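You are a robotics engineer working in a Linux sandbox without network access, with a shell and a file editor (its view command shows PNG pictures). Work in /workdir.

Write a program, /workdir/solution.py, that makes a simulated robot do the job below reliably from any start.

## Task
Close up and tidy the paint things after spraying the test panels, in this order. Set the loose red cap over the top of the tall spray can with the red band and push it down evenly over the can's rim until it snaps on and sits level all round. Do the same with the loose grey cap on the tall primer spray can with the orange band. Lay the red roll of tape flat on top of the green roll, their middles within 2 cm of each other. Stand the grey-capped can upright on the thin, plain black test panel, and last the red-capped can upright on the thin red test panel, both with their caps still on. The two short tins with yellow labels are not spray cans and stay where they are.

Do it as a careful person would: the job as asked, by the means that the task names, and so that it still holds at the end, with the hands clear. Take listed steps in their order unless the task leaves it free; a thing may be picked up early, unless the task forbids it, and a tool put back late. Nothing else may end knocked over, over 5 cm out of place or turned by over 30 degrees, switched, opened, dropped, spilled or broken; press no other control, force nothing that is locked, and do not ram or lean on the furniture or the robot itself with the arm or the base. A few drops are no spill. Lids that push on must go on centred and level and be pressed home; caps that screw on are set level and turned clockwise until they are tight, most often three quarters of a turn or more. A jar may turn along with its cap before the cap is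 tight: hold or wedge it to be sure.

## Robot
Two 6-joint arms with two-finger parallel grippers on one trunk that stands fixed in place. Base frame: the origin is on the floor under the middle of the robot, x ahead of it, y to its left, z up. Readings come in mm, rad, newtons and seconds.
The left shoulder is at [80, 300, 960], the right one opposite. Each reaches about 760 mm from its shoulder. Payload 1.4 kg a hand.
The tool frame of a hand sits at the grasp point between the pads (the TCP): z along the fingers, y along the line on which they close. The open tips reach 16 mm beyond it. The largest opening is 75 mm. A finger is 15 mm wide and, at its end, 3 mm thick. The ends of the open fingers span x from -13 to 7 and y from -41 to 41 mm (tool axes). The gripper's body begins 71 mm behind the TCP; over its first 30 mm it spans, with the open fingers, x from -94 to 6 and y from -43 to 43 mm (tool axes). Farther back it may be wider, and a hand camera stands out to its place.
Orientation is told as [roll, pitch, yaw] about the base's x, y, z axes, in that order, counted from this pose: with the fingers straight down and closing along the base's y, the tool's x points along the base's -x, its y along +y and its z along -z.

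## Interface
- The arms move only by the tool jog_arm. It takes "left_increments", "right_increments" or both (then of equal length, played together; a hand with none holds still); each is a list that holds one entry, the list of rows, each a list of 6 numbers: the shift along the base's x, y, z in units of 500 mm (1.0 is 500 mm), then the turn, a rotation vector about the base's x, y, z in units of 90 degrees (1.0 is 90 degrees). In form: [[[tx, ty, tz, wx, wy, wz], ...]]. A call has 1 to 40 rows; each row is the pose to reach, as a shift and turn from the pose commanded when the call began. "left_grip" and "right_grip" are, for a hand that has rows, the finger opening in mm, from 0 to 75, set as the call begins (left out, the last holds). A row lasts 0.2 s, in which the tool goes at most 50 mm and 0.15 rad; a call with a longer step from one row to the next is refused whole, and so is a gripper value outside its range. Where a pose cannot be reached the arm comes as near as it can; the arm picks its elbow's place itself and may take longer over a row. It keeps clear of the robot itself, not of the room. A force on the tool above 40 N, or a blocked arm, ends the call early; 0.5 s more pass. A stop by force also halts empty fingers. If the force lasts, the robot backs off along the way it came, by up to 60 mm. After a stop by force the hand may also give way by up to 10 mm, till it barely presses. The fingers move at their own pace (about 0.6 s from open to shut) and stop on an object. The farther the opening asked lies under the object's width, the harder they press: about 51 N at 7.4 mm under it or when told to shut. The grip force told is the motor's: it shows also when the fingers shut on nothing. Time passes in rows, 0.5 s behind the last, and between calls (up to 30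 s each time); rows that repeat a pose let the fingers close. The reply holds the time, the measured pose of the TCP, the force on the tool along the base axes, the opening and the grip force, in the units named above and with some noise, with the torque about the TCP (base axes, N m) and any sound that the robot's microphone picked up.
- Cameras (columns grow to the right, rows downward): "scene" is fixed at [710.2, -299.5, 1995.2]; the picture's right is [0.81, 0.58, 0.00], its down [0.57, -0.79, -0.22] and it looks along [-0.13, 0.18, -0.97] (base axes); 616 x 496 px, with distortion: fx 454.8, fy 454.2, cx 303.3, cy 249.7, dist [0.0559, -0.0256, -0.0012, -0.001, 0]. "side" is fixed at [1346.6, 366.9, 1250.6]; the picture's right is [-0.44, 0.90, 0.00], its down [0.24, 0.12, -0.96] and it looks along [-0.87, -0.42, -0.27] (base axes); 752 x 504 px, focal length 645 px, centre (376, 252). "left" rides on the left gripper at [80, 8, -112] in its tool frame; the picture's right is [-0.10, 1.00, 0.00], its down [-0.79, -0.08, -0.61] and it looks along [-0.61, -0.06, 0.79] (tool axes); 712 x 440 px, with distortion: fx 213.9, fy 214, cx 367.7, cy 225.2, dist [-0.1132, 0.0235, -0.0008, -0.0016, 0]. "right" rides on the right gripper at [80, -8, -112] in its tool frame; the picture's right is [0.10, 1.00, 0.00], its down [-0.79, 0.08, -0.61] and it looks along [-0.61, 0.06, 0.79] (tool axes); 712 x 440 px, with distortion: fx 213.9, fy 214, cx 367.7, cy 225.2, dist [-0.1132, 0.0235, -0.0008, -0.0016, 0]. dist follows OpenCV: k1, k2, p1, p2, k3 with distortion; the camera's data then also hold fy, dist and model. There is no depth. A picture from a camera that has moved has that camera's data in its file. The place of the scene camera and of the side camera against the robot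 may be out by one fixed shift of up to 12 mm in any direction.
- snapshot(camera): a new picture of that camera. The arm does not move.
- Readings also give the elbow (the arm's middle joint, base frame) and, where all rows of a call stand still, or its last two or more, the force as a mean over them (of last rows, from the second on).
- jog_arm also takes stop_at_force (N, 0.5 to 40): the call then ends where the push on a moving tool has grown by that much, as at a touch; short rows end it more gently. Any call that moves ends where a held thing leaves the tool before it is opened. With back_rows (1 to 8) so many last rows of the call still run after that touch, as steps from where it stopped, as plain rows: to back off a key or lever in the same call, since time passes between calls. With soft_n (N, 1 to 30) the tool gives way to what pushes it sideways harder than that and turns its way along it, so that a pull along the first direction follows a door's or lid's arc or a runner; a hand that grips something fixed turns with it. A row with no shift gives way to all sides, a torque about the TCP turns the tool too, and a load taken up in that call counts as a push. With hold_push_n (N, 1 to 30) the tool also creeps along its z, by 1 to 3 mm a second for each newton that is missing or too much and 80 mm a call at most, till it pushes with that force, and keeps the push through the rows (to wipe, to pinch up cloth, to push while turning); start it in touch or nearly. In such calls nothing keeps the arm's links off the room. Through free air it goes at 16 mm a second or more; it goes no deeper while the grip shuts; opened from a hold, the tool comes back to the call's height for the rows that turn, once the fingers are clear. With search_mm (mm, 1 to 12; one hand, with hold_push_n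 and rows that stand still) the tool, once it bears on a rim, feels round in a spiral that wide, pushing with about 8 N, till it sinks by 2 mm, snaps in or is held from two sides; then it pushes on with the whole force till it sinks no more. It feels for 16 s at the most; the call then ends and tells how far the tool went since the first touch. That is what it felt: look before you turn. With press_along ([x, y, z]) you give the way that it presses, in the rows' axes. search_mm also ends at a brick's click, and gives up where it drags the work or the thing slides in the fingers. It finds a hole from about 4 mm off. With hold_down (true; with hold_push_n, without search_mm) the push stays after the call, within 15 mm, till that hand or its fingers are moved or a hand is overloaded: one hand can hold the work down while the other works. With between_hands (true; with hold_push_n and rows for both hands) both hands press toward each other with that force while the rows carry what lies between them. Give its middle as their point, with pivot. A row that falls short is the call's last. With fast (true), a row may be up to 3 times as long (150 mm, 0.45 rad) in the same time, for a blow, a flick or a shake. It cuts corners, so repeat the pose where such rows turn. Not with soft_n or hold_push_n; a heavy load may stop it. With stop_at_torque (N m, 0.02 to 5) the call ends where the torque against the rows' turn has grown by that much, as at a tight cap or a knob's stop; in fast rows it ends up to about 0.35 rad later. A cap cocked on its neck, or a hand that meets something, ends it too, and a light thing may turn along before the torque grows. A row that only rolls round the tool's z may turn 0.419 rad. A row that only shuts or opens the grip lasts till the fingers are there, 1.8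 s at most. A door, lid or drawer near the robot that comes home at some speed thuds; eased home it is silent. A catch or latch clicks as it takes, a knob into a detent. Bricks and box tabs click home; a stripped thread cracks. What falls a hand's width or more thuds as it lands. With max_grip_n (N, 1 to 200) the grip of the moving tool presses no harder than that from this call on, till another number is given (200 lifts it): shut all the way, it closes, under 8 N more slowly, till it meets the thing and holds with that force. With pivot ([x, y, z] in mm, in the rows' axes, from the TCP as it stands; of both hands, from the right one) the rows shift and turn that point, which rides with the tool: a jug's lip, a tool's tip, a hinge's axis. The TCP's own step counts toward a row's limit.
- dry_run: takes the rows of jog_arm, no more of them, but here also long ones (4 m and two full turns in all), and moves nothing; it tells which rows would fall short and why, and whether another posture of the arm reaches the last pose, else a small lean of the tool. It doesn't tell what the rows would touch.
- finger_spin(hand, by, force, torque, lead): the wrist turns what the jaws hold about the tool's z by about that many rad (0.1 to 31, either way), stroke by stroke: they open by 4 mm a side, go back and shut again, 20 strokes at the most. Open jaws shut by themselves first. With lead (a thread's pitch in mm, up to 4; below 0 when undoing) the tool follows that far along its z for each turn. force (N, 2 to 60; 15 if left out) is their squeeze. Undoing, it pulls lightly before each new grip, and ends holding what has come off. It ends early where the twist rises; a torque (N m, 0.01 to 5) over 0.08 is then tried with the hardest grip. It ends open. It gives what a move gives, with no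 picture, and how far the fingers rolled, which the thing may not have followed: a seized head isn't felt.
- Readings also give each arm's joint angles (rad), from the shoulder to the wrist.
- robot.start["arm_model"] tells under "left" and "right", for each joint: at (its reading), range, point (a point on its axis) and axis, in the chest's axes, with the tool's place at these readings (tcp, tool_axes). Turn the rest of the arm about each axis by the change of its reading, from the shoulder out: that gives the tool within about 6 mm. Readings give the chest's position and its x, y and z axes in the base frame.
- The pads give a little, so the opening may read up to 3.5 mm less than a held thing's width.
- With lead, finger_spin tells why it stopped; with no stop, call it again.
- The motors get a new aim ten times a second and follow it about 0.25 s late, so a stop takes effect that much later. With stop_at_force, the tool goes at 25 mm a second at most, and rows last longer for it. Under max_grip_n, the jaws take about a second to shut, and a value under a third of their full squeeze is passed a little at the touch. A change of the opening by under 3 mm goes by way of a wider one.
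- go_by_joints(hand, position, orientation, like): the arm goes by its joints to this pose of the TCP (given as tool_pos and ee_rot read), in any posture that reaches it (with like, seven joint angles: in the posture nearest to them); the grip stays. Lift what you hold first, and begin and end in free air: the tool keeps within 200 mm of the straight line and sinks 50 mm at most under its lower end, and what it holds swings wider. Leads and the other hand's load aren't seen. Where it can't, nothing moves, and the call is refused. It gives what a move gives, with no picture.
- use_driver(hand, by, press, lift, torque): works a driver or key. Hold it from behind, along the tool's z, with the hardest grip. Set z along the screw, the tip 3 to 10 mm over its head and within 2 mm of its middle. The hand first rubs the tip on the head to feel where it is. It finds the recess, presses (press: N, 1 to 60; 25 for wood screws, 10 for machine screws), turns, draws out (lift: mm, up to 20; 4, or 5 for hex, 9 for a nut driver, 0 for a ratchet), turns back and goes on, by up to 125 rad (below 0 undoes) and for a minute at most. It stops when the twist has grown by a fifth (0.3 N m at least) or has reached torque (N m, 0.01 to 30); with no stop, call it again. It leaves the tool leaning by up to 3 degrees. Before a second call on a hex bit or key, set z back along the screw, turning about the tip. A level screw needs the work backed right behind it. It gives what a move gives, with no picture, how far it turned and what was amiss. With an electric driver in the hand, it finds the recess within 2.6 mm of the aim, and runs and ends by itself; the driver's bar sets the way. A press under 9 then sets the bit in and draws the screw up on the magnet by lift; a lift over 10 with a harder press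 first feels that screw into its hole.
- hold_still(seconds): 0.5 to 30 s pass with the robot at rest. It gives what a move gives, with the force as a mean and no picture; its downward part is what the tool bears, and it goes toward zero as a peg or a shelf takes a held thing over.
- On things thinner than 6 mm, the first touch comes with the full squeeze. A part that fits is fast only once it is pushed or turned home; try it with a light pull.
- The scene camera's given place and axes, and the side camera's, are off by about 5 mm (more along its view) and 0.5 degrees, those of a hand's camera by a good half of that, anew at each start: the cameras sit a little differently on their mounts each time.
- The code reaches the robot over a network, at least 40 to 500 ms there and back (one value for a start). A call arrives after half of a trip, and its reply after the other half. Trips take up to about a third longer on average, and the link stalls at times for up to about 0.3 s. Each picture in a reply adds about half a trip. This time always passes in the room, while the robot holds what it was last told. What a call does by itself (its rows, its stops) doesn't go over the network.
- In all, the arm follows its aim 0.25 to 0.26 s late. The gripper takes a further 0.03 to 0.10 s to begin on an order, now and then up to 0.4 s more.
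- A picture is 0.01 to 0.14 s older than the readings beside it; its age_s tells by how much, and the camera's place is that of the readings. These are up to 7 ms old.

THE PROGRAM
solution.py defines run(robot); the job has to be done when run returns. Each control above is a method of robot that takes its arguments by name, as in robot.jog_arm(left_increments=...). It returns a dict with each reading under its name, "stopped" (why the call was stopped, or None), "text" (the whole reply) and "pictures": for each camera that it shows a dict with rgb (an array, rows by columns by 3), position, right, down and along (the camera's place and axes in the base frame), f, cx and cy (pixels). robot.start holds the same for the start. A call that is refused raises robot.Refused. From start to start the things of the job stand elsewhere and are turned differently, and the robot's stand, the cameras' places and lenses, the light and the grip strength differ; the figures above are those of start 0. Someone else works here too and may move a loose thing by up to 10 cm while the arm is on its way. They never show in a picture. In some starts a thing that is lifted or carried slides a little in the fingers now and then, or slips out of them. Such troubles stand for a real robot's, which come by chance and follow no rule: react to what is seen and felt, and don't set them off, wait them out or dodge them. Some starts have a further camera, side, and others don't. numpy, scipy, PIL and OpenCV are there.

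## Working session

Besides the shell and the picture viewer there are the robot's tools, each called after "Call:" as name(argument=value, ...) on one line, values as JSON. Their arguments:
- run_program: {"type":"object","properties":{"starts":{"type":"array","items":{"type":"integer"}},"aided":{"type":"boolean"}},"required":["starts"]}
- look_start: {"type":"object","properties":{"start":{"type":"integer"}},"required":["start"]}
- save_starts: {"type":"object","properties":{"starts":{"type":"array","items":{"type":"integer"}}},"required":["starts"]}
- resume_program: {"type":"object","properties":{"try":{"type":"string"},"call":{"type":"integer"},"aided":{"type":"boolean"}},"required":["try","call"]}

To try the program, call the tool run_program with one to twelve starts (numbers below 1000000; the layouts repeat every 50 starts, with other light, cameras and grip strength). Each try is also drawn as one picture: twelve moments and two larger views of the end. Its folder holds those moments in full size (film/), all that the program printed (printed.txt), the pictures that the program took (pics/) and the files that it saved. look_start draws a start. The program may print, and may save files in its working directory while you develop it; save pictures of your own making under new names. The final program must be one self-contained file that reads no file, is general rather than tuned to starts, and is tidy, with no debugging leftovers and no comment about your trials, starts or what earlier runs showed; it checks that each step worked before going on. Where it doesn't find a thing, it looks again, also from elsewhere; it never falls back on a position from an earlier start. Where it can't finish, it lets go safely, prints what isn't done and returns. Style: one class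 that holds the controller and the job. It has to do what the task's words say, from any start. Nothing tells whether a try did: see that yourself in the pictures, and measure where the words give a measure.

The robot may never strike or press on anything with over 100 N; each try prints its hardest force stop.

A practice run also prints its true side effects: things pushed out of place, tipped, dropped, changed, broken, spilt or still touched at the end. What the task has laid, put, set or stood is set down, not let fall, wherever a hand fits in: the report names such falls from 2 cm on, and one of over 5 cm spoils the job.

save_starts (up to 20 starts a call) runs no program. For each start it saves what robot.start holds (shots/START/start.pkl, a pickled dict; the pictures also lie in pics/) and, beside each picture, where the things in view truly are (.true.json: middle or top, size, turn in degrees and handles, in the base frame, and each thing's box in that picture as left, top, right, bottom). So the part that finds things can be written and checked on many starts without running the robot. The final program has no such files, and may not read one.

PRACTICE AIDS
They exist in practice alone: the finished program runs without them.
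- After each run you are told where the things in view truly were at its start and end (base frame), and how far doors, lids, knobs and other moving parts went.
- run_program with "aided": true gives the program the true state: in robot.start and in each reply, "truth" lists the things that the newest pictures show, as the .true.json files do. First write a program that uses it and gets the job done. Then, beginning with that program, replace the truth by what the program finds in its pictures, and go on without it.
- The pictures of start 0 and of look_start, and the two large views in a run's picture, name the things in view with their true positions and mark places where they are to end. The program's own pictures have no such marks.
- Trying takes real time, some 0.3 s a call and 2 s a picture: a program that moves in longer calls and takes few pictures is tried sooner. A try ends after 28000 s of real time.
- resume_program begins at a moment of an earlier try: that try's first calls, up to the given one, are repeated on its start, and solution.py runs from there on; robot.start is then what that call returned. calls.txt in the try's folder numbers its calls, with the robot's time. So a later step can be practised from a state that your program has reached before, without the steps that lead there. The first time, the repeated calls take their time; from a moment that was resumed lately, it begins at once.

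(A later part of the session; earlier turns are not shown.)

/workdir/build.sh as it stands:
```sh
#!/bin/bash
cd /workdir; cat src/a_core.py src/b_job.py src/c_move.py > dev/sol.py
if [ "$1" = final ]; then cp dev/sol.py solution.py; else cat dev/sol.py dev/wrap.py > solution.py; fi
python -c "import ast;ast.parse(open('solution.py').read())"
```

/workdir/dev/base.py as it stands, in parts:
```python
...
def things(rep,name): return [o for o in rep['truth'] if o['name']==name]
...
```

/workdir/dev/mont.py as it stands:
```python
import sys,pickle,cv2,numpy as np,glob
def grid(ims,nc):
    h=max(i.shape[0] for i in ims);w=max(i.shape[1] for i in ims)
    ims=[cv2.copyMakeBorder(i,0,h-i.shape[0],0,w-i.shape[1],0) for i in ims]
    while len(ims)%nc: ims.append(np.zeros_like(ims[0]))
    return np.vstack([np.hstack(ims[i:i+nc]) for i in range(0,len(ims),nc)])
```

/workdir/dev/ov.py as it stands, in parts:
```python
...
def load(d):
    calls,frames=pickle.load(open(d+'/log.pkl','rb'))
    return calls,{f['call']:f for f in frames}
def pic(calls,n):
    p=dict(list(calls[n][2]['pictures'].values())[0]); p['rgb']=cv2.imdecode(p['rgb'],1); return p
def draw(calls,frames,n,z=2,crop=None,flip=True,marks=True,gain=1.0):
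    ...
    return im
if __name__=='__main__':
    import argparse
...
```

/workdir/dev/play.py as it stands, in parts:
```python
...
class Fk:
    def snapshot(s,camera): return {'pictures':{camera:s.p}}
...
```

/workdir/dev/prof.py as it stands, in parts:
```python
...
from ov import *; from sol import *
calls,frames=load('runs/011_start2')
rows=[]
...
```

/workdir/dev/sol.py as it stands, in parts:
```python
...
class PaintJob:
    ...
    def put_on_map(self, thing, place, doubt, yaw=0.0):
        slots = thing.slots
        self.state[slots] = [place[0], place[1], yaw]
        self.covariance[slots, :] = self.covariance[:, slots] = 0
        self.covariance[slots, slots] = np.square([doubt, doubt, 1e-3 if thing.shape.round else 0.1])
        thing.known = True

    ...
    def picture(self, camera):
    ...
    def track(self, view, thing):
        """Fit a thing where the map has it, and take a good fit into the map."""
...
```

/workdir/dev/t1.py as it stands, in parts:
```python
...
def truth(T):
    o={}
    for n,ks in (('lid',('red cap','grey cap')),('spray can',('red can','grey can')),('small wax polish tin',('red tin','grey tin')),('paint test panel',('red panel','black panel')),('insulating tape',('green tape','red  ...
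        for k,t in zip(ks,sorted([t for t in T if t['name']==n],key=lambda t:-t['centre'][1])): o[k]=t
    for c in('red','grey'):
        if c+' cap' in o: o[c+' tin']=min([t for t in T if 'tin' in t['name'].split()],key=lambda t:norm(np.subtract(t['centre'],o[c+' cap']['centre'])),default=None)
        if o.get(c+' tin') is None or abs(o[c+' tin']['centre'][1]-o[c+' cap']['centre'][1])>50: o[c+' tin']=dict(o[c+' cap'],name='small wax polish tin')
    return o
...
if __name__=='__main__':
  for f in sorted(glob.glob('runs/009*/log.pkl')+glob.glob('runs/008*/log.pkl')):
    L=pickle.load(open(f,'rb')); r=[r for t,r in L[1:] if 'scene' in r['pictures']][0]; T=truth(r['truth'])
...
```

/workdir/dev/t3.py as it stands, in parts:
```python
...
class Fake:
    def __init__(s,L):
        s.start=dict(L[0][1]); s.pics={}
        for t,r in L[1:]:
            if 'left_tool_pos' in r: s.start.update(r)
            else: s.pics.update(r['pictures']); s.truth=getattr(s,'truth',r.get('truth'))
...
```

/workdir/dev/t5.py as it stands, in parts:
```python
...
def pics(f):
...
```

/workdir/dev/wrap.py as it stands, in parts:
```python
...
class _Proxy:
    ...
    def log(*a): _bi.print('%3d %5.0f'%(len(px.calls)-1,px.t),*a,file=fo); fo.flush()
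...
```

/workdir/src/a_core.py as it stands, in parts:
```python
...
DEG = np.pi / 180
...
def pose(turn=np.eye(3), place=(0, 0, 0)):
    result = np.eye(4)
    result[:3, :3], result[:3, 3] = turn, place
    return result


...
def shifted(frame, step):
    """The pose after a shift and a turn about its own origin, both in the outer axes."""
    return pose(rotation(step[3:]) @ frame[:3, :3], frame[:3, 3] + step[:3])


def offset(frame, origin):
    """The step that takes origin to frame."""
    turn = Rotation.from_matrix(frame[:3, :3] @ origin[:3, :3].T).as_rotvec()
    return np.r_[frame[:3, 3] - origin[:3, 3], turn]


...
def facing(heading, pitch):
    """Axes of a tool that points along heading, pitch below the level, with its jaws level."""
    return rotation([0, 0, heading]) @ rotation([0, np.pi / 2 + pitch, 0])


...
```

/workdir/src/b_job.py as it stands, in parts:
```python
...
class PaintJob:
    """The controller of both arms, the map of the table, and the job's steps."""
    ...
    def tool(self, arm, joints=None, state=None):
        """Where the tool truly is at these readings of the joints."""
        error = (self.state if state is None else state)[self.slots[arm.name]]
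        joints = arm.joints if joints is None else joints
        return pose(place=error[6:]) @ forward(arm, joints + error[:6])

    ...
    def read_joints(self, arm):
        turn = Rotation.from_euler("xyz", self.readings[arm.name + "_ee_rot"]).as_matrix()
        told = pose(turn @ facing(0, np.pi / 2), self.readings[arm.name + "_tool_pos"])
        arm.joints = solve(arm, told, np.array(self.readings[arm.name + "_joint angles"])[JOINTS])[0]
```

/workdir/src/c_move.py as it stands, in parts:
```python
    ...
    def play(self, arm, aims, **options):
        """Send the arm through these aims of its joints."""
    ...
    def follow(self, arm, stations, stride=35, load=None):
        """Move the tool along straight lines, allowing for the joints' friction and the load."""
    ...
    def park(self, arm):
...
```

```bash
cd /workdir && python - <<'EOF'
import sys,glob; sys.path.insert(0,'dev')
from ov import *; from sol import *
np.set_printoptions(precision=2,suppress=True,linewidth=200)
calls,fr=load('runs/012_start1')
print(np.array(calls[0][2]['arm_model']['right']['range']))
for o in pickle.load(open('runs/012_start1/play.pkl','rb')):
    if 66<=o[0]<=87: print(o[0],o[2],o[3],'dq',o[4],'e',o[6][:3],o[6][3:]/DEG)
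for n in range(72,84):
    if calls[n][0]!='snapshot': r=calls[n][2]; print(n,r['right_joint angles'],r['right_tool_pos'],r['right_ee_rot'],r['right_wrist_force'],r['right_wrist_torque'])
for s in (0,3,4,5,6,8):
    print(s,[o[3][3].round(2) for o in pickle.load(open(f'runs/012_start{s}/play.pkl','rb')) if o[7]>50 and o[1]=='right'])
EOF
awk '$1>=72 && $1<=83' runs/012_start1/log.txt | grep move | cut -c1-170
```

```text
[[-2.58  3.02]
 [-1.54  2.06]
 [ 0.    0.  ]
 [ 0.03  3.05]
 [-1.54  1.54]
 [ 0.03  3.11]
 [-2.06  2.06]]
66 2 [ 0.49  0.33  1.68  0.03  1.6  -0.02] dq [ 0.5  -2.84  3.16 -3.18 -0.65  1.74] e [-8.68  4.39 12.37] [ 3.   -1.66  0.34]
68 2 [ 0.49  0.33  1.68  0.02  1.6  -0.02] dq [ 0.71 -2.4   1.89 -1.35 -0.19  1.39] e [-8.67  4.77 11.92] [ 2.08 -1.02  0.27]
71 1 [ 0.49  0.09  1.83  0.11  1.6  -0.02] dq [ 0.55 -2.58  1.66 -1.58 -0.14  1.89] e [-7.65  3.31 13.49] [ 2.77 -1.4  -0.13]
74 3 [-0.11  0.91  0.57  1.28  1.6  -0.02] dq [-0.28 -2.67  2.17 -2.93 -0.75  1.2 ] e [ 5.72 -0.11 14.95] [ 0.76 -3.57 -1.08]
76 3 [-0.11  1.03  0.54  1.22  1.59 -0.02] dq [-0.34 -2.47  3.65 -2.06 -0.63  0.96] e [-1.26 -0.43  5.15] [ 0.82 -0.99 -1.02]
79 3 [-0.11  0.71  1.    0.91  1.59 -0.02] dq [-0.62 -2.01  6.03 -1.9  -0.87  1.02] e [-14.87  -0.6  -14.56] [ 1.48  1.94 -1.1 ]
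82 3 [-0.11  0.8   0.79  0.98  1.59 -0.02] dq [-0.7  -3.81  5.93 -4.57 -1.08  1.22] e [-1.47 -2.5   7.13] [ 1.3  -2.63 -1.13]
85 2 [ 0.49 -0.14  2.44 -0.38  1.58 -0.01] dq [ 0.24 -3.83  3.49 -3.38 -0.73  1.41] e [-10.28   0.09  12.24] [ 3.15 -2.54  0.49]
87 3 [ 0.5   0.16  2.28 -0.49  1.59 -0.02] dq [ 0.39 -3.29  3.29 -3.25 -0.47  1.19] e [-9.56  0.97 13.9 ] [ 2.69 -2.25  0.42]
72 [0.494, 0.089, 0.0, 1.831, 0.113, 1.6, -0.021] [493.9, -73.3, 1049.0] [-0.071, -1.106, 0.539] [4.4, 1.3, 0.4] [0.08, -0.01, 0.01]
73 [-0.115, 0.909, 0.0, 0.581, 1.292, 1.597, -0.019] [567.2, -363.7, 961.4] [-0.033, -0.359, -0.095] [-4.5, 1.7, -0.4] [-0.03, 0.08, -0.06]
75 [-0.115, 1.035, 0.0, 0.536, 1.22, 1.595, -0.016] [589.3, -365.8, 914.0] [-0.03, -0.351, -0.098] [-6.8, 1.5, -1.1] [-0.02, 0.02, -0.03]
77 [-0.113, 1.035, 0.0, 0.536, 1.218, 1.595, -0.016] [589.7, -365.6, 914.0] [-0.03, -0.353, -0.096] [0.9, 0.5, 1.7] [-0.04, 0.08, -0.01]
78 [-0.11, 0.716, 0.0, 0.984, 0.908, 1.595, -0.016] [584.7, -362.7, 957.8] [-0.033, -0.534, -0.093] [3.0, -1.1, 1.4] [-0.05, -0.04, 0.02]
80 [-0.11, 0.716, 0.0, 0.995, 0.916, 1.595, -0.016] [580.5, -362.3, 953.9] [-0.033, -0.515, -0.093] [-8.1, 0.4, -3.9] [-0.05, -0.05, 0.02]
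81 [-0.105, 0.805, 0.0, 0.791, 0.984, 1.593, -0.024] [604.0, -362.1, 970.4] [-0.038, -0.562, -0.077] [-15.6, 0.6, -4.6] [0.0, -0.05, 0.01]
83 [-0.105, 0.805, 0.0, 0.789, 0.984, 1.593, -0.024] [604.2, -361.9, 970.7] [-0.038, -0.562, -0.077] [-6.8, 0.3, -3.0] [-0.01, -0.06, -0.02]
0 [np.float64(0.83), np.float64(0.71), np.float64(0.62), np.float64(0.53), np.float64(0.66), np.float64(0.8), np.float64(0.76), np.float64(0.7), np.float64(0.79)]
3 [np.float64(0.95), np.float64(0.81), np.float64(0.71), np.float64(0.65), np.float64(0.77), np.float64(0.84), np.float64(0.79), np.float64(0.71), np.float64(0.82)]
4 [np.float64(1.0), np.float64(0.89), np.float64(0.8), np.float64(0.73), np.float64(0.85), np.float64(0.84), np.float64(0.78), np.float64(0.72), np.float64(0.72), np.float64(0.83)]
5 [np.float64(0.87), np.float64(0.71), np.float64(0.61), np.float64(0.53), np.float64(0.66), np.float64(0.83), np.float64(0.79), np.float64(0.71), np.float64(0.83)]
6 [np.float64(0.85), np.float64(0.7), np.float64(0.6), np.float64(0.53), np.float64(0.65), np.float64(0.85), np.float64(0.8), np.float64(0.74), np.float64(0.73), np.float64(0.83)]
8 [np.float64(0.81), np.float64(0.64), np.float64(0.53), np.float64(0.43), np.float64(0.57), np.float64(0.73), np.float64(0.66), np.float64(0.59), np.float64(0.72)]
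 73   146   move r 3 [ 579.3 -361.2  970.5] miss [-6.6  0.4 -1.3] [0.  1.2 0.1] trim [  0.6  11.1 -28.3  -1.2  -0.7  -1.5]
 75   148   move r 1 [ 598.6 -363.4  925.5] miss [ 1.5 -0.6  2.3] [-0.1  0.1 -0.1] trim [  1.  -15.9  47.4 -28.1  -1.6  -2.2]
 78   153   move r 1 [ 590.8 -360.8  970.2] miss [0.5 0.6 0. ] [-0.1 -1.5 -0.1] trim [ -0.5  17.6 -18.3  33.3  -1.4  -4.5]
 81   157   move r 1 [ 598.6 -357.   970.2] miss [-1.3 -0.2 -1.1] [-0.   1.2  0.2] trim [ 0.1 -3.3  5.3 -8.4 -0.4  1.8]
```

```bash
cd /workdir && cat > solution.py <<'EOF'
import pickle, numpy as np
def run(robot):
    L=[]
    def snap(c):
        r=robot.snapshot(camera=c); p=r['pictures'][c]; L.append((c,r)); print(c,np.round(p['position'],1),np.round(p['along'],3),p.get('age_s'))
    for k in range(3):
        snap('right'); r=robot.hold_still(seconds=0.7); print(r['right_joint angles'])
    snap('scene')
    try: snap('side')
    except Exception as e: print(e)
    pickle.dump(L,open('log.pkl','wb'))
EOF
sed -n 74,84p runs/012_start1/calls.txt | cut -c1-150
```

```text
74 146.1 s snapshot
75 148.5 s jog_arm
76 148.8 s snapshot
77 151.8 s jog_arm
78 153.0 s jog_arm
79 153.2 s snapshot
80 155.7 s jog_arm
81 156.9 s jog_arm
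82 157.1 s snapshot
83 159.4 s jog_arm
84 162.7 s jog_arm
```

Call:
resume_program(try="012_start1", call=78, aided=true)

```text
start 1: the program ran to its end; ended at 157 s after 8 calls; force stops 0; side effects: none; picture: runs/013_start1/film.png
truly, at the start (base frame, mm): spray can middle [645.0, 77.0, 939.0], turned 166.0 degrees; spray can middle [536.0, -41.0, 939.0], turned 149.0 degrees; insulating tape middle [606.0, -368.0, 859.0], turned -24.0 degrees; insulating tape middle [452.0, -180.0, 859.0], turned -180.0 degrees; paint test panel middle [657.0, -519.0, 852.0], turned 40.0 degrees; paint test panel middle [595.0, 325.0, 852.0], turned -85.0 degrees; small wax polish tin middle [620.0, -220.0, 886.0], turned -90.0 degrees; small wax polish tin middle [620.0, 200.0, 886.0], turned -90.0 degrees; lid middle [620.0, -220.0, 948.0], turned -90.0 degrees; lid middle [620.0, 200.0, 948.0], turned -90.0 degrees; calibration tile middle [720.0, 390.0, 854.0], turned -88.0 degrees; read button middle [735.0, 492.0, 919.0], slid to -0.0 (shut 0.0, open 3.0); gloss meter middle [735.0, 520.0, 883.0], turned -90.0 degrees; orange polishing pad middle [826.0, -346.0, 969.0], turned -90.0 degrees; yellow backing plate middle [826.0, -346.0, 985.0], turned to 0.0 degrees (shut 0.0, open 360.0)
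truly, at the end (base frame, mm): spray can middle [645.0, 77.0, 939.0], turned 166.0 degrees; spray can middle [538.0, -41.0, 939.0], turned 149.0 degrees; insulating tape middle [606.0, -368.0, 859.0], turned -24.0 degrees; insulating tape middle [452.0, -180.0, 859.0], turned -180.0 degrees; paint test panel middle [657.0, -519.0, 852.0], turned 40.0 degrees; paint test panel middle [595.0, 325.0, 852.0], turned -85.0 degrees; small wax polish tin middle [620.0, -220.0, 886.0], turned -90.0 degrees; orange polishing pad middle [826.0, -346.0, 969.0], turned -90.0 degrees; yellow backing plate middle [826.0, -346.0, 985.0], turned to 0.0 degrees (shut 0.0, open 360.0); rotary polisher middle [829.0, -339.0, 1076.0], turned -121.0 degrees; speed dial middle [864.0, -341.0, 1078.0], turned to 50.0 degrees (shut 0.0, open 100.0); battery pack middle [824.0, -345.0, 1172.0], turned -121.0 degrees; lid middle [538.0, -41.0, 1023.0], turned -71.0 degrees; small wax polish tin middle [620.0, 200.0, 886.0], turned -90.0 degrees; lid middle [645.0, 77.0, 1023.0], turned -102.0 degrees
truly, parts that move: read button slides from 0 (shut) to 3 (open) mm: -0 at the start, -0 to -0 on the way, -0 at the end; yellow backing plate turns from 0 (shut) to 360 (open) degrees: 0 at the start, 0 to 0 on the way, 0 at the end; clear button slides from 0 (shut) to 3 (open) mm: -0 at the start, -0 to -0 on the way, -0 at the end; speed dial turns from 0 (shut) to 100 (open) degrees: 50 at the start, 50 to 50 on the way, 50 at the end
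right [ 456.  -354.4 1006.4] [ 0.912 -0.05  -0.407] 0.024
[-0.11, 0.731, 0.0, 0.99, 0.925, 1.593, -0.016]
right [ 456.  -354.5 1007.6] [ 0.912 -0.05  -0.406] 0.047
[-0.11, 0.73, 0.0, 0.99, 0.925, 1.593, -0.016]
right [ 456.  -354.5 1007.7] [ 0.913 -0.05  -0.406] 0.026
[-0.11, 0.73, 0.0, 0.99, 0.925, 1.593, -0.016]
scene [ 570.6 -146.5 2063.3] [-0.008  0.131 -0.991] 0.051
side [1276.9  433.  1410.8] [-0.78  -0.451 -0.435] 0.038
```

```bash
cd /workdir && python - <<'EOF'
import sys,glob; sys.path.insert(0,'dev')
from ov import *; from sol import *
L=pickle.load(open('runs/013_start1/log.pkl','rb'))
calls,fr=load('runs/012_start1')
ims=[np.ascontiguousarray(r['pictures'][c]['rgb'][::-1,::-1,::-1][:300,200:540]) for c,r in L[:3]]+[draw(calls,fr,79,1,(172,140,512,440),marks=False)]
ims=[np.ascontiguousarray(r['pictures'][c]['rgb'][:300,200:540,::-1][::-1,::-1]) for c,r in L[:3]]+[draw(calls,fr,79,1,(200,0,540,300),marks=False)]
for n in (74,76,79,82): p=pic(calls,n); print(n,p['position'],p['along'],p['age_s'])
a=np.hstack(ims); b=grid([r['pictures'][c]['rgb'][...,::-1] for c,r in L[3:]],2); w=max(a.shape[1],b.shape[1])
cv2.imwrite('view/a.png',np.vstack([cv2.copyMakeBorder(np.ascontiguousarray(i),0,0,0,w-i.shape[1],0) for i in (a,b)]))
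EOF
```

```text
74 [ 455.5 -357.1 1039.9] [ 0.8603 -0.0489 -0.5074] 0.016
76 [ 476.  -358.8  991.7] [ 0.8451 -0.0469 -0.5326] 0.027
79 [ 455.7 -354.7 1010.2] [ 0.9194 -0.0525 -0.3899] 0.034
82 [ 476.7 -355.9 1022.7] [ 0.9376 -0.0434 -0.3449] 0.016
```

View /workdir/view/a.png

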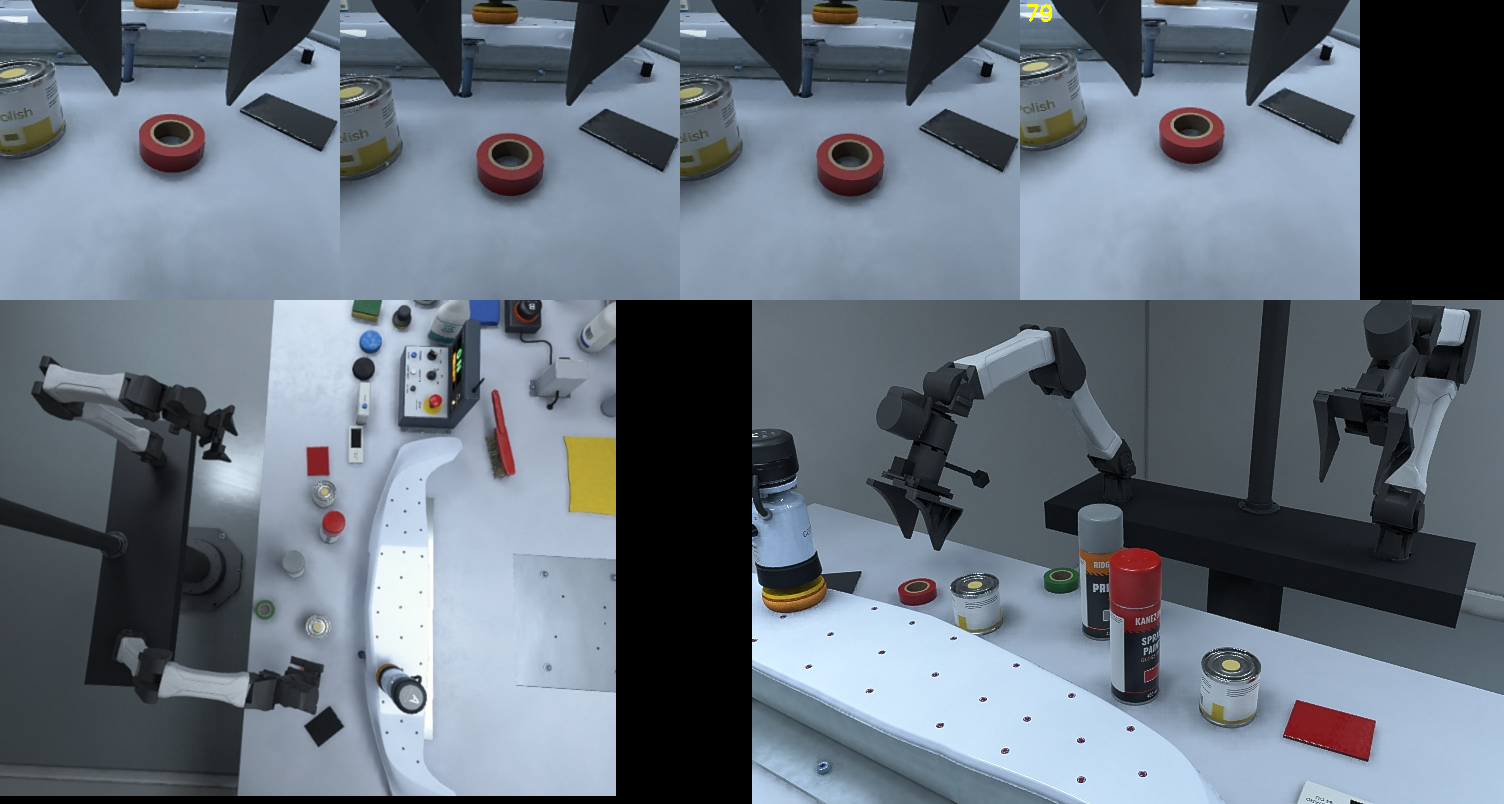

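```bash
cd /workdir && cat src/a_core.py src/b_job.py src/c_move.py > solution.py && cat >> solution.py <<'EOF'

import pickle
MODE=[0]
def in_steps(stations, stride):
    poses = []
    for start, end in zip(stations, stations[1:]):
        step = offset(end, start)
        L=max(norm(step[:3]), 300 * norm(step[3:]), 0.01)
        if MODE[0]==0:
            count = int(np.ceil(1.3 * L / stride)); s = np.arange(1, count + 1) / count; s=s - 0.05 * np.sin(2 * np.pi * s)
        elif MODE[0]==1:
            count = int(1.5*L/stride)+3; s = np.arange(1, count + 1) / count; s=s*s*(3-2*s)
        else:
            count = int(1.5*L/stride)+7; s = np.arange(1, count + 1) / count; s=s*s*(3-2*s); s=1-(1-s)**1.3
        poses += [shifted(start, step * k) for k in s]
    return poses
def run(robot):
    j=PaintJob(robot); L=[]; rng=np.random.default_rng(0)
    arm=j.arms['right']; j.park(arm)
    for base,pitch in (((520,-330,1120),22),((470,-400,1020),60)):
        B=pose(facing(0,pitch*DEG),base); j.follow(arm,[B])
        for mode in (0,1,2):
            MODE[0]=mode
            for k in range(10):
                G=shifted(B,np.r_[rng.uniform(-25,25,3),rng.normal(0,.02,3)])
                for it in range(3):
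                    q0,a0=arm.joints,arm.aim
                    lag=j.follow(arm,[G],20); e=offset(j.tool(arm),G); rec=dict(mode=mode,it=it,q0=q0,a0=a0,q=arm.joints,a=arm.aim,lag=lag,e=e,drift=arm.drift.copy(),pitch=pitch)
                    if it==0 and k<2:
                        rec['pics']=[robot.snapshot(camera='right')['pictures']['right']['rgb'][:200,150:560,1].copy() for _ in range(2)]; r=robot.hold_still(seconds=1.0); rec['pics'].append(robot.snapshot(camera='right')['pictures']['right']['rgb'][:200,150:560,1].copy()); j.readings.update(r); j.read_joints(arm); rec['q2']=arm.joints
                    L.append(rec)
    pickle.dump(L,open('log.pkl','wb'))
EOF
```

```text
(no output)
```

Call:
run_program(starts=[1,6], aided=true)

```text
start 1: the program ran to its end; ended at 333 s after 232 calls; force stops 0; side effects: none; picture: runs/014_start1/film.png
truly, at the start (base frame, mm): spray can middle [645.0, 77.0, 939.0], turned 166.0 degrees; spray can middle [536.0, -41.0, 939.0], turned 149.0 degrees; insulating tape middle [606.0, -368.0, 859.0], turned -24.0 degrees; insulating tape middle [452.0, -180.0, 859.0], turned -180.0 degrees; paint test panel middle [657.0, -519.0, 852.0], turned 40.0 degrees; paint test panel middle [595.0, 325.0, 852.0], turned -85.0 degrees; small wax polish tin middle [620.0, -220.0, 886.0], turned -90.0 degrees; small wax polish tin middle [620.0, 200.0, 886.0], turned -90.0 degrees; lid middle [620.0, -220.0, 948.0], turned -90.0 degrees; lid middle [620.0, 200.0, 948.0], turned -90.0 degrees; calibration tile middle [720.0, 390.0, 854.0], turned -88.0 degrees; read button middle [735.0, 492.0, 919.0], slid to -0.0 (shut 0.0, open 3.0); gloss meter middle [735.0, 520.0, 883.0], turned -90.0 degrees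; orange polishing pad middle [826.0, -346.0, 969.0], turned -90.0 degrees; yellow backing plate middle [826.0, -346.0, 985.0], turned to 0.0 degrees (shut 0.0, open 360.0)
truly, at the end (base frame, mm): spray can middle [645.0, 77.0, 939.0], turned 166.0 degrees; spray can middle [536.0, -41.0, 939.0], turned 149.0 degrees; insulating tape middle [606.0, -368.0, 859.0], turned -24.0 degrees; insulating tape middle [452.0, -180.0, 859.0], turned -180.0 degrees; paint test panel middle [657.0, -519.0, 852.0], turned 40.0 degrees; paint test panel middle [595.0, 325.0, 852.0], turned -85.0 degrees; lid middle [620.0, -220.0, 948.0], turned -90.0 degrees; small wax polish tin middle [620.0, 200.0, 886.0], turned -90.0 degrees; lid middle [620.0, 200.0, 948.0], turned -90.0 degrees; small wax polish tin middle [620.0, -220.0, 886.0], turned -90.0 degrees; calibration tile middle [720.0, 390.0, 854.0], turned -88.0 degrees; yellow backing plate middle [826.0, -346.0, 985.0], turned to 0.0 degrees (shut 0.0, open 360.0); orange polishing pad middle [826.0, -346.0, 969.0], turned -90.0 degrees; rotary polisher middle [829.0, -339.0, 1076.0], turned -121.0 degrees; battery pack middle [824.0, -345.0, 1172.0], turned -121.0 degrees; speed dial middle [864.0, -341.0, 1078.0], turned to 50.0 degrees (shut 0.0, open 100.0)
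truly, parts that move: read button slides from 0 (shut) to 3 (open) mm: -0 at the start, -0 to -0 on the way, -0 at the end; yellow backing plate turns from 0 (shut) to 360 (open) degrees: 0 at the start, 0 to 0 on the way, 0 at the end; speed dial turns from 0 (shut) to 100 (open) degrees: 50 at the start, 50 to 50 on the way, 50 at the end

start 6: the program ran to its end; ended at 354 s after 232 calls; force stops 0; side effects: none; picture: runs/014_start6/film.png
truly, at the start (base frame, mm): spray can middle [545.0, 118.0, 939.0], turned 49.0 degrees; spray can middle [561.0, 0.0, 939.0], turned -105.0 degrees; insulating tape middle [513.0, -372.0, 859.0], turned 118.0 degrees; insulating tape middle [521.0, -129.0, 859.0], turned -136.0 degrees; paint test panel middle [621.0, -321.0, 852.0], turned -93.0 degrees; paint test panel middle [535.0, 430.0, 852.0], turned 43.0 degrees; small wax polish tin middle [620.0, 250.0, 886.0], turned -90.0 degrees; lid middle [620.0, 250.0, 948.0], turned -90.0 degrees; small wax polish tin middle [620.0, -170.0, 886.0], turned -90.0 degrees; lid middle [620.0, -170.0, 948.0], turned -90.0 degrees; calibration tile middle [720.0, 440.0, 854.0], turned -88.0 degrees; read button middle [735.0, 542.0, 919.0], slid to -0.0 (shut 0.0, open 3.0); gloss meter middle [735.0, 570.0, 883.0], turned -90.0 degrees; orange polishing pad middle [826.0, -296.0, 969.0], turned -90.0 degrees; yellow backing plate middle [826.0, -296.0, 985.0], turned to 0.0 degrees (shut 0.0, open 360.0)
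truly, at the end (base frame, mm): spray can middle [545.0, 118.0, 939.0], turned 49.0 degrees; spray can middle [561.0, 0.0, 939.0], turned -105.0 degrees; insulating tape middle [513.0, -372.0, 859.0], turned 118.0 degrees; insulating tape middle [521.0, -129.0, 859.0], turned -136.0 degrees; paint test panel middle [621.0, -321.0, 852.0], turned -93.0 degrees; paint test panel middle [535.0, 430.0, 852.0], turned 43.0 degrees; small wax polish tin middle [620.0, 250.0, 886.0], turned -90.0 degrees; lid middle [620.0, 250.0, 948.0], turned -90.0 degrees; lid middle [620.0, -170.0, 948.0], turned -90.0 degrees; small wax polish tin middle [620.0, -170.0, 886.0], turned -90.0 degrees; calibration tile middle [720.0, 440.0, 854.0], turned -88.0 degrees; yellow backing plate middle [826.0, -296.0, 985.0], turned to 0.0 degrees (shut 0.0, open 360.0); orange polishing pad middle [826.0, -296.0, 969.0], turned -90.0 degrees; rotary polisher middle [829.0, -289.0, 1076.0], turned -121.0 degrees; battery pack middle [824.0, -295.0, 1172.0], turned -121.0 degrees; read button middle [735.0, 542.0, 919.0], slid to -0.0 (shut 0.0, open 3.0)
truly, parts that move: read button slides from 0 (shut) to 3 (open) mm: -0 at the start, -0 to -0 on the way, -0 at the end; yellow backing plate turns from 0 (shut) to 360 (open) degrees: 0 at the start, 0 to 0 on the way, 0 at the end
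```

```bash
cd /workdir && python - <<'EOF'
import pickle,numpy as np,cv2,glob
np.set_printoptions(precision=1,suppress=True,linewidth=200)
for f in sorted(glob.glob('runs/014*/log.pkl')):
    L=pickle.load(open(f,'rb'))
    for m in (0,1,2):
        R=[r for r in L if r['mode']==m]
        print(f[9:15],m,'rms miss',[np.sqrt(np.mean([r['e'][:3]**2 for r in R if r['it']==it],0)) for it in range(3)])
        D=np.array([r['a']-r['q'] for r in R if r['it']==0])*1000; S=np.array([r['q']-r['q0'] for r in R if r['it']==0])*1000
        o=[]
        for k in range(6):
            p,n=D[S[:,k]>8,k],D[S[:,k]<-8,k]; o.append('%.1f±%.1f/%.1f±%.1f'%(p.mean(),p.std(),n.mean(),n.std()))
        print('     ',*o)
        print('      swing px',[[round(float(np.hypot(*cv2.phaseCorrelate(np.float32(p[:130]),np.float32(r['pics'][2][:130]))[0])),1) for p in r['pics'][:2]] for r in R if 'pics' in r])
EOF
```

```text
start1 0 rms miss [array([1.3, 1.4, 1.9]), array([1.1, 0.6, 1.8]), array([1. , 0.8, 1.2])]
      4.5±2.3/-5.8±3.0 9.2±2.4/-10.5±3.5 3.5±6.7/-10.6±5.2 10.7±7.0/-5.1±3.6 6.4±5.1/-7.0±4.0 4.6±3.0/-6.3±1.9
      swing px [[0.7, 0.6], [0.3, 0.3], [0.5, 0.5], [0.4, 0.5]]
start1 1 rms miss [array([1.2, 1.1, 1.9]), array([1.3, 0.6, 1.7]), array([1.4, 0.5, 1.6])]
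      4.4±2.4/-4.5±1.3 9.9±3.7/-11.1±2.6 4.7±4.1/-15.3±4.6 9.5±2.7/-2.8±4.6 6.4±3.9/-5.7±3.6 2.2±2.2/-5.2±1.8
      swing px [[0.6, 0.6], [0.3, 0.4], [0.4, 0.4], [0.6, 0.6]]
start1 2 rms miss [array([0.9, 1.1, 1.4]), array([1.2, 0.6, 1.4]), array([1. , 0.5, 1. ])]
      3.5±1.8/-6.2±2.5 8.5±2.2/-10.1±2.4 2.1±2.9/-10.2±3.7 7.9±3.9/-2.5±5.0 4.0±4.3/-9.3±3.3 3.2±1.2/-7.3±2.4
      swing px [[0.6, 0.6], [0.6, 0.6], [0.7, 0.6], [0.4, 0.4]]
start6 0 rms miss [array([1.2, 1.8, 2.7]), array([1.1, 0.5, 1.6]), array([1.3, 0.8, 2.2])]
      5.0±3.0/-5.5±2.3 11.8±3.6/-10.8±3.4 6.3±8.6/-12.4±4.6 5.1±5.3/-8.4±6.4 7.8±4.5/-4.2±3.4 5.9±3.0/-4.0±2.8
      swing px [[0.8, 0.8], [1.1, 1.1], [0.6, 0.6], [0.3, 0.3]]
start6 1 rms miss [array([1.2, 1.5, 1.9]), array([0.8, 0.8, 1.4]), array([1.1, 0.7, 1.2])]
      5.0±2.1/-5.9±2.7 10.1±3.0/-10.8±2.4 8.0±4.2/-11.4±5.0 3.1±4.6/-7.7±4.4 6.8±2.7/-6.5±4.6 4.8±2.1/-3.9±1.5
      swing px [[0.7, 0.7], [0.5, 0.6], [0.4, 0.5], [0.5, 0.6]]
start6 2 rms miss [array([1.2, 1. , 1.6]), array([1. , 0.8, 1.1]), array([1.7, 0.8, 1.8])]
      3.7±2.4/-3.7±2.0 10.9±3.4/-10.2±2.6 7.3±4.2/-11.7±5.1 3.9±4.0/-7.8±4.8 3.9±4.2/-5.9±2.2 6.1±2.4/-5.5±2.3
      swing px [[0.6, 0.6], [0.8, 0.7], [0.7, 0.7], [1.1, 1.1]]
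```

```bash
cd /workdir && ./build.sh && cat > dev/sv.py <<'EOF'
"""offline survey on logs"""
import sys,glob,time; sys.path.insert(0,'dev')
from ov import *; from sol import *
from t1 import truth
np.set_printoptions(precision=1,suppress=True,linewidth=200)
cv2.setNumThreads(0)
class Fake:
    def __init__(s,d):
        L=pickle.load(open(d+'/log.pkl','rb')); s.pics={}
        if isinstance(L,tuple):
            calls=L[0]; s.start=dict(calls[0][2])
            for n,(k,a,r) in enumerate(calls[1:],1):
                if len(s.pics)==3: break
                if k=='snapshot': s.pics[a['camera']]=pic(calls,n); s.truth=getattr(s,'truth',[])+[o for o in r.get('truth',[]) if not any(o['name']==p['name'] and norm(np.subtract(o['centre'],p['centre']))<45 for p in getattr(s,'truth',[]))]
                else: s.start.update(r)
        else:
            s.start=dict(L[0][1])
            for t,r in L[1:]:
                if 'left_tool_pos' in r: s.start.update(r)
                else: s.pics.update(r['pictures']); s.truth=getattr(s,'truth',r.get('truth'))
        s.T=truth(s.truth)
        if d.endswith('009_start68'): s.T['red tape'],s.T['green tape']=s.T['green tape'],s.T['red tape']
    def snapshot(s,camera): return {'pictures':{camera:s.pics[camera]}}
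def DIRS(): return sorted(glob.glob('runs/009*')+glob.glob('runs/012*')+['runs/011_start2'])
def scores(d):
    fk=Fake(d); j=PaintJob(fk); views=[j.picture(c) for c in('scene','left','right')]; out={}
    for t in j.things.values():
        o=fk.T[t.name.replace(" cap's","")]; j.put_on_map(t,o['centre'],.5,o['yaw']*DEG)
    for v in views:
        for t in j.things.values(): j.track(v,t)
    for t in j.things.values():
        out[t.name]=[(f.edges,f.colour,f.share) if f else (np.nan,)*3 for f in (j.track(v,t) for v in views)]
    return out
if __name__=='__main__':
    from multiprocessing import Pool
    D=DIRS(); R=Pool(2).map(scores,D); np.set_printoptions(precision=2)
    for k in R[0]:
        A=np.array([r[k] for r in R]); A[A[...,2]<.5]=np.nan
        print('%-15s'%k,*['%s e%s c%s |'%(c,np.nanpercentile(A[:,i,0],[0,15,50]),np.nanpercentile(A[:,i,1],[0,15,50])) for i,c in enumerate('slr')])
    print(R[D.index('runs/012_start7')]['red can'])
EOF
OMP_NUM_THREADS=1 python dev/sv.py 2>/dev/null
```

```text
red cap         s e[0.76 0.79 0.85] c[0.97 0.97 0.98] | l e[0.66 0.68 0.71] c[0.96 0.97 0.97] | r e[0.62 0.66 0.7 ] c[0.95 0.96 0.96] |
red cap's tin   s e[0.6  0.63 0.69] c[0.19 0.21 0.33] | l e[0.57 0.6  0.64] c[0.63 0.79 0.83] | r e[0.46 0.51 0.56] c[0.6  0.62 0.65] |
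green tape      s e[0.7  0.87 0.9 ] c[0.4  0.6  0.91] | l e[0.58 0.66 0.76] c[0.68 0.74 0.78] | r e[0.73 0.85 0.9 ] c[0.64 0.76 0.84] |
red tape        s e[0.84 0.87 0.9 ] c[0.97 0.97 0.98] | l e[0.55 0.61 0.64] c[0.79 0.84 0.87] | r e[0.72 0.79 0.83] c[0.94 0.96 0.97] |
red panel       s e[0.75 0.8  0.83] c[0.02 0.97 0.98] | l e[0.73 0.8  0.83] c[0.95 0.96 0.96] | r e[0.75 0.79 0.84] c[0.86 0.91 0.91] |
red can         s e[0.63 0.65 0.71] c[0.16 0.22 0.31] | l e[0.51 0.58 0.62] c[0.87 0.93 0.95] | r e[0.4  0.45 0.53] c[0.91 0.93 0.94] |
grey can        s e[0.61 0.63 0.73] c[0.19 0.24 0.35] | l e[0.5  0.52 0.56] c[0.89 0.94 0.96] | r e[0.55 0.57 0.6 ] c[0.91 0.94 0.95] |
grey cap        s e[0.6  0.73 0.83] c[0.15 0.77 0.98] | l e[0.23 0.39 0.51] c[0.89 0.96 0.96] | r e[0.2  0.34 0.59] c[0.9  0.96 0.97] |
grey cap's tin  s e[0.4  0.53 0.72] c[0.26 0.37 0.5 ] | l e[0.52 0.57 0.63] c[0.61 0.68 0.7 ] | r e[0.59 0.64 0.69] c[0.68 0.75 0.79] |
black panel     s e[0.74 0.79 0.87] c[0.12 0.96 0.98] | l e[0.76 0.81 0.84] c[0.5  0.55 0.64] | r e[0.76 0.78 0.86] c[0.53 0.73 0.83] |
[(np.float64(0.6424341816677714), np.float64(0.15768704978820086), np.float64(1.0)), (np.float64(0.5754797319756148), np.float64(0.9326085460209581), np.float64(1.0)), (np.float64(0.401041983760648), np.float64(0.9334254366996693), np.float64(1.0))]
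```

```bash
cd /workdir && for s in 6 5; do awk '/PLAN grey can/{p=1} /PLAN red can/{p=0} p' runs/012_start$s/log.txt | grep -E "HELD|PIC|move|JAWS|black panel|grey can" | tail -n +9| cut -c1-175 | sed 's/array//; s/  */ /g'; echo; done
```

```text
103 187 PIC right tool [522.7 -19.5 946.3] pitch 17.8 dq [-0.5 -0.1 0.3 2.6 -0.6 -3.1] w 75.0
103 187 grey can ok e0.63 c0.95 s1.6 h0.8 err [-6. -0.7] 
104 190 move r 1 [551.2 -1.9 944. ] miss [-3.1 0.5 0.2] [ 0.1 -0.1 0.1] trim [ 1.9 9.1 -13.9 8.4 4.3 1. ]
105 191 move r 1 [551.2 -1.9 944. ] miss [ 0.4 1.3 -0.1] [ 0.1 -0.1 -0. ] trim [ -0.5 5.5 -10.5 10.3 1.7 -0.1]
106 193 JAWS 0 64.9 [551.9 -0.8 944.1]
107 193 PIC right tool [551.9 -1. 944.2] pitch 18.4 dq [-0.2 0.1 0.1 2.6 -0.5 -3.1] w 64.9
107 193 HELD grey can e0.63 c0.50 s1.4 h0.5 grip [2.9 0.1 2.7] [-54.5 0. -17.7] tilt [0.4 0.1] err (([-6.7, -0.1, 1.6]), 0) load 0.00
108 196 move r 1 [552. -1. 973.7] miss [ -2.3 -2.4 -15.8] [-1. 1.5 -0.2] trim [ 2.1 -11. -16.7 -8.9 1.7 -2. ]
109 196 PIC right tool [549.9 -3.2 957.6] pitch 20.3 dq [-0.2 0.1 0.1 2.6 -0.5 -3.2] w 64.9
109 196 HELD grey can e0.67 c0.50 s0.2 h0.5 grip [2.7 0.1 2.6] [-54.5 0. -17.7] tilt [2.1 1.2] err (([-5.8, -0.3, 4.2]), 2) load 3.66
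110 202 move r 3 [ 542.1 -318. 997.9] miss [-0.4 -0.8 4.4] [-0.3 -0.6 0.2] trim [ 5. -0.4 -14.6 1.5 7.5 4. ]
111 202 PIC right tool [ 541.7 -318.9 1002. ] pitch 17.4 dq [-0.2 0.2 0.1 3.1 -0.5 -3.2] w 64.9
111 202 HELD grey can e0.70 c0.50 s0.2 h0.5 grip [2.8 0.1 2.8] [-54.5 0. -17.6] tilt [-0.5 0.3] err (([-8.5, 0.2, -1.5]), 2) load 3.66
111 202 black panel ok e0.89 c0.67 s1.4 h0.2 err [-7.3 0.4] 
112 204 move r 1 [ 612. -320.7 988.1] miss [1.5 1.6 3.6] [-0.1 -0.4 -0.1] trim [ 0.1 0.2 -7.2 0.8 -0.3 1.7]
113 206 move r 1 [ 612. -320.7 988.1] miss [0.5 0.1 0.8] [0.1 0. 0.1] trim [ 0.7 -0.4 -2.7 -3.2 2. 0.6]
114 206 PIC right tool [ 612.5 -320.6 988.9] pitch 18.0 dq [-0. -0. 0.1 2.9 -0.7 -2.9] w 64.8
114 206 HELD grey can e0.67 c0.50 s0.6 h0.5 grip [ 5.8 -0. 3.2] [-54.6 0.1 -17.3] tilt [ 0.4 -0.1] err (([-8.2, 1.3, 1.4]), 1) load 3.66
115 208 move r 1 [ 612.4 -320.6 973. ] miss [-0.5 -0.1 -1.4] [0.1 0.4 0.1] trim [ 2.1 -1.4 1.1 -15. 5.3 -0.2]
116 208 PIC right tool [ 611.9 -320.7 971.7] pitch 18.1 dq [-0. -0. 0.1 2.9 -0.7 -2.9] w 64.8
116 208 HELD grey can e0.68 c0.50 s0.2 h0.5 grip [ 5.8 -0. 3.3] [-54.6 0.1 -17.5] tilt [ 0.3 -0.1] err (([-7.7, 1.2, 2.2]), 1) load 3.66
116 208 black panel ok e0.90 c0.56 s0.6 h0.2 err [-7.2 0.4] 
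117 211 move r 1 [ 612.4 -320.6 947. ] miss [1. 0. 5.6] [-0.3 -1. -0.4] trim [-1.6 5.7 0.6 -4.4 -7.2 0.2]
118 212 move r 1 [ 613.4 -320.6 952.6] miss [-0.5 -1.7 -1.8] [-0.1 0.3 0.1] trim [ 2.7 3.7 -0.2 -5.9 -2. 3.1]
119 213 JAWS 75 75.0 [ 613. -322.3 951. ]
120 215 move r 2 [ 538.1 -319. 966. ] miss [ 0.4 1.3 -2.1] [-0. -0.1 0.1] trim [-0.8 -2.7 -4.5 6.6 -5.6 2.6]
121 215 PIC right tool [ 537.5 -319.1 962.6] pitch 17.2 dq [-0. -0.1 0.1 3.2 -0.7 -2.8] w 75.0
121 215 grey can ok e0.60 c0.97 s1.2 h1.0 err [-9.2 1.3] 
121 215 black panel ok e0.80 c0.48 s1.2 h0.8 err [-7.5 0.4] 

101 160 black panel ok e0.87 c0.48 s0.4 h0.3 err [3. 1.1] 
102 162 move r 1 [592.6 -93.5 944. ] miss [ 0.3 -0.4 0.2] [-0.2 -0. 0. ] trim [-1.8 4.4 -6.6 0.9 -1.9 5.9]
103 162 PIC right tool [592.9 -93.9 944.5] pitch 18.0 dq [ 0.3 -0.8 1.1 -2.2 -1.3 0.3] w 74.9
103 162 grey can ok e0.71 c0.94 s0.8 h0.8 err [-0.4 1.8] 
104 165 move r 1 [626.6 -96.1 944. ] miss [1.5 1.3 2.3] [ 0.3 -0.3 -0.2] trim [-3.2 2.3 4. -3. -4.8 2.1]
105 166 JAWS 0 65.5 [628.7 -95.8 945.5]
106 166 PIC right tool [628.4 -95.4 945.6] pitch 17.8 dq [ 0.3 -0.7 1.1 -2.2 -1.3 0.3] w 65.5
106 166 HELD grey can e0.69 c0.50 s1.2 h0.6 grip [4.7 0. 3. ] [-54.7 0.3 -17.2] tilt [ 0.4 -0.1] err (([-0.2, 1.5, 1.2]), 0) load 0.00
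107 169 move r 1 [628.2 -95.5 975.1] miss [ -3. -1.9 -18. ] [-1.1 2.2 0.1] trim [ -0.8 -18.6 -4.6 -20.4 -2.6 2.1]
108 169 PIC right tool [624.9 -97.1 957.3] pitch 20.0 dq [ 0.4 -0.6 1.1 -2.2 -1.2 0.3] w 65.5
108 169 HELD grey can e0.68 c0.50 s0.3 h0.6 grip [4.5 0.1 3.3] [-54.7 0.3 -17.1] tilt [2.7 1.1] err (([0.5, 1.7, 2.9]), 3) load 4.40
109 174 move r 3 [ 558.6 -342. 999.8] miss [-0.5 -0. 5.9] [ 0.1 -0.7 0.1] trim [ 0.2 2.3 1.1 -0.9 -2.7 0.7]
110 174 PIC right tool [ 558.2 -341.6 1006.3] pitch 16.5 dq [ 0.3 -0.5 1.2 -2.1 -1.3 0.3] w 65.5
110 174 HELD grey can e0.73 c0.50 s0.4 h0.6 grip [4.7 0.1 3.6] [-54.7 0.3 -17. ] tilt [-0.7 -0.1] err (([ 1.3, 3.3, -2.3]), 1) load 4.40
111 177 move r 1 [ 628.2 -347.8 990.1] miss [-1.2 -0. 1.4] [-0. -0.2 -0.1] trim [-1.8 9.1 -5.6 5.2 -7.3 0.5]
112 177 PIC right tool [ 627.2 -347.8 992. ] pitch 17.0 dq [ 0.1 -0.6 1.2 -2.2 -1.4 0.7] w 65.5
112 177 HELD grey can e0.72 c0.50 s0.2 h0.6 grip [4.8 0.1 3.7] [-54.7 0.3 -17.1] tilt [-0.3 0.1] err (([2.4, 4. , 0.4]), 0) load 4.40
112 177 black panel ok e0.88 c0.63 s1.8 h0.2 err [3.3 1.2] 
113 178 move r 1 [ 628.2 -347.7 972.2] miss [0.9 0.2 1.5] [ 0. -0.1 0.2] trim [-1.6 9.3 1.3 0.3 -4.3 2.5]
114 178 PIC right tool [ 628.9 -347.3 974. ] pitch 17.2 dq [-0. -0.6 1.2 -2.1 -1.3 0.5] w 65.5
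114 178 HELD grey can e0.75 c0.50 s0.3 h0.6 grip [4.6 0.1 3.8] [-54.7 0.3 -16.9] tilt [0.1 0. ] err (([1.1, 2.6, 0.6]), 0) load 4.40
114 178 black panel ok e0.85 c0.63 s1.2 h0.2 err [3.4 1.2] 
115 182 move r 1 [ 628.1 -347.7 946. ] miss [ 1.9 -0.6 4.7] [ 0.1 -0.7 0. ] trim [-0.3 12.9 5.6 7.2 -1.5 1. ]
116 182 move r 1 [ 630. -348.3 950.6] miss [-0.6 0.4 -1.4] [0. 0. 0.] trim [-1.1 12.1 0.3 13.2 -2.3 0.7]
117 184 JAWS 75 75.1 [ 629.3 -347.8 948.8]
118 186 move r 2 [ 554.6 -341.5 963.8] miss [-1.8 -0. -9.8] [0.1 1.5 0.1] trim [-0.4 -2.1 -3.3 5. -0.5 1.2]
119 186 PIC right tool [ 552.6 -341.3 954.1] pitch 17.9 dq [-0.1 -0.7 1.1 -2. -1.3 0.4] w 75.1
119 186 grey can ok e0.69 c0.98 s0.9 h0.9 err [1.4 2. ] 
119 186 black panel ok e0.73 c0.69 s0.8 h0.7 err [3.1 1.1] 
```

```bash
cd /workdir && for s in 0 1 3 4 5 6 8; do echo "s$s: $(grep -E "PRESS" runs/012_start$s/log.txt | awk '{printf "%s/%s/%s  ", $4,$5,$NF}') $(grep -c 'heard' runs/012_start$s/log.txt) $(grep TEXT runs/012_start$s/log.txt | grep -v 'heard: snap' | cut -c1-100| head -3)"; done; for s in 0 5 4; do grep -B8 -A8 "PRESS 16" runs/012_start$s/log.txt | grep -E "HELD|PRESS| can " | cut -c1-170 | sed 's/array//; s/  */ /g' | head -8; done; grep END runs/012*/log.txt
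```

```text
s0: 16/True/1028.4]  22/False/1028.8]  16/True/1027.2]  22/False/1027.9]   2 
s1: 16/True/1024.7]  22/False/]  16/True/1024.1]  22/False/1024.5]   2 
s3: 16/True/1026.5]  22/False/]  16/True/1024.9]  22/False/1025.1]   2  99   200    TEXT ['stopped in row 9 (right hand): the held thing left the tool; the commanded pose 
s4: 16/True/1027.2]  22/False/1027.5]  16/True/1026.2]  22/False/1027.4]   2 
s5: 16/True/1024.8]  22/False/1025.3]  16/True/1024.3]  22/False/1023.7]   2 
s6: 16/True/1025.2]  22/False/1025.3]  16/True/1026.5]  22/False/1027.1]   2 
s8: 16/True/]  22/False/1025.2]  16/True/1027.9]  22/False/1028.1]   2 
 33 70 HELD red cap e0.56 c0.94 s0.2 h0.9 grip [4.4 0. 1.9] [-55.2 -0.2 -15.5] tilt [-0.2 0.1] err (([-2.6, -0.5, 0.5]), 0) load 0.00
 33 70 red can ok e0.62 c0.96 s0.7 h0.4 err [-3.5 -0.5] 
 33 70 grey can ok e0.63 c0.87 s0.4 h0.2 err [-3.7 0.1] 
 35 77 PRESS 16 True [ 709.7 68.2 1028.4]
 36 77 HELD red cap e0.46 c0.95 s2.4 h0.9 grip [ 1.8 -0.9 1.8] [-52.8 0.5 -22.2] tilt [-7.3 3.4] err (([-3.1, -1.7, 3.2]), 0) load 0.00
 36 77 red can ok e0.65 c0.96 s0.9 h0.4 err [-3.7 -0.6] 
 36 77 grey can ok e0.69 c0.90 s1.0 h0.3 err [-3.7 0.1] 
 37 83 PRESS 22 False [ 710.9 69. 1028.8]
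 32 60 HELD red cap e0.70 c0.96 s0.2 h0.8 grip [ 1.1 -0. 1.4] [-50.5 -0. -27.1] tilt [-0. 0.] err (([-3.9, 0.7, 0.7]), 0) load 0.00
 32 60 red can ok e0.64 c0.95 s0.4 h0.4 err [-4.6 1. ] 
 32 60 grey can ok e0.61 c0.96 s1.0 h0.8 err [-1. -0.1] 
 34 67 PRESS 16 True [ 640.8 65.6 1024.8]
 35 67 HELD red cap e0.69 c0.96 s0.4 h0.8 grip [ 1.1 -0.1 1.4] [-50.5 0.2 -27.1] tilt [-0.6 0.3] err (([-4.5, -0.5, 0.4]), 1) load 0.00
 35 67 red can ok e0.66 c0.96 s0.4 h0.4 err [-4.6 -0.3] TILT 1
 35 67 grey can ok e0.59 c0.97 s1.1 h1.0 err [-1. -0.] 
 36 73 PRESS 22 False [ 640.7 66.2 1025.3]
 33 83 HELD red cap e0.73 c0.95 s0.2 h0.8 grip [ 2.7 -0.1 4.8] [-52. 0. -24.] tilt [0.1 0.1] err (([3.5, 1.5, 0.4]), 0) load 0.00
 33 83 red can ok e0.65 c0.96 s0.9 h0.4 err [4.5 1.5] 
 33 83 grey can ok e0.59 c0.96 s1.0 h0.5 err [6.2 1.9] 
 35 91 PRESS 16 True [ 535.3 56.1 1027.2]
 36 91 HELD red cap e0.67 c0.95 s0.4 h0.8 grip [ 2.4 -0.1 4.7] [-52. 0.1 -24. ] tilt [-0.7 0.4] err (([3. , 1.9, 0.1]), 0) load 0.00
 36 91 red can ok e0.67 c0.96 s0.6 h0.2 err [2.3 2.3] 
 36 91 grey can ok e0.54 c0.92 s1.0 h0.5 err [6.1 2. ] 
 37 98 PRESS 22 False [ 535.5 55.1 1027.5]
runs/012_start0/log.txt:169   268 END cpu 72.212739114 pics 56
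runs/012_start1/log.txt:137   242 END cpu 68.226345037 pics 50
runs/012_start3/log.txt: 99   200 END cpu 52.378576885 pics 40
runs/012_start4/log.txt:170   328 END cpu 76.121227797 pics 60
runs/012_start5/log.txt:146   224 END cpu 63.229649409000004 pics 55
runs/012_start6/log.txt:156   266 END cpu 64.45602923499999 pics 57
runs/012_start7/log.txt:  7     9 END cpu 38.206620949000005 pics 3
runs/012_start8/log.txt:146   233 END cpu 69.40671869299999 pics 56
```

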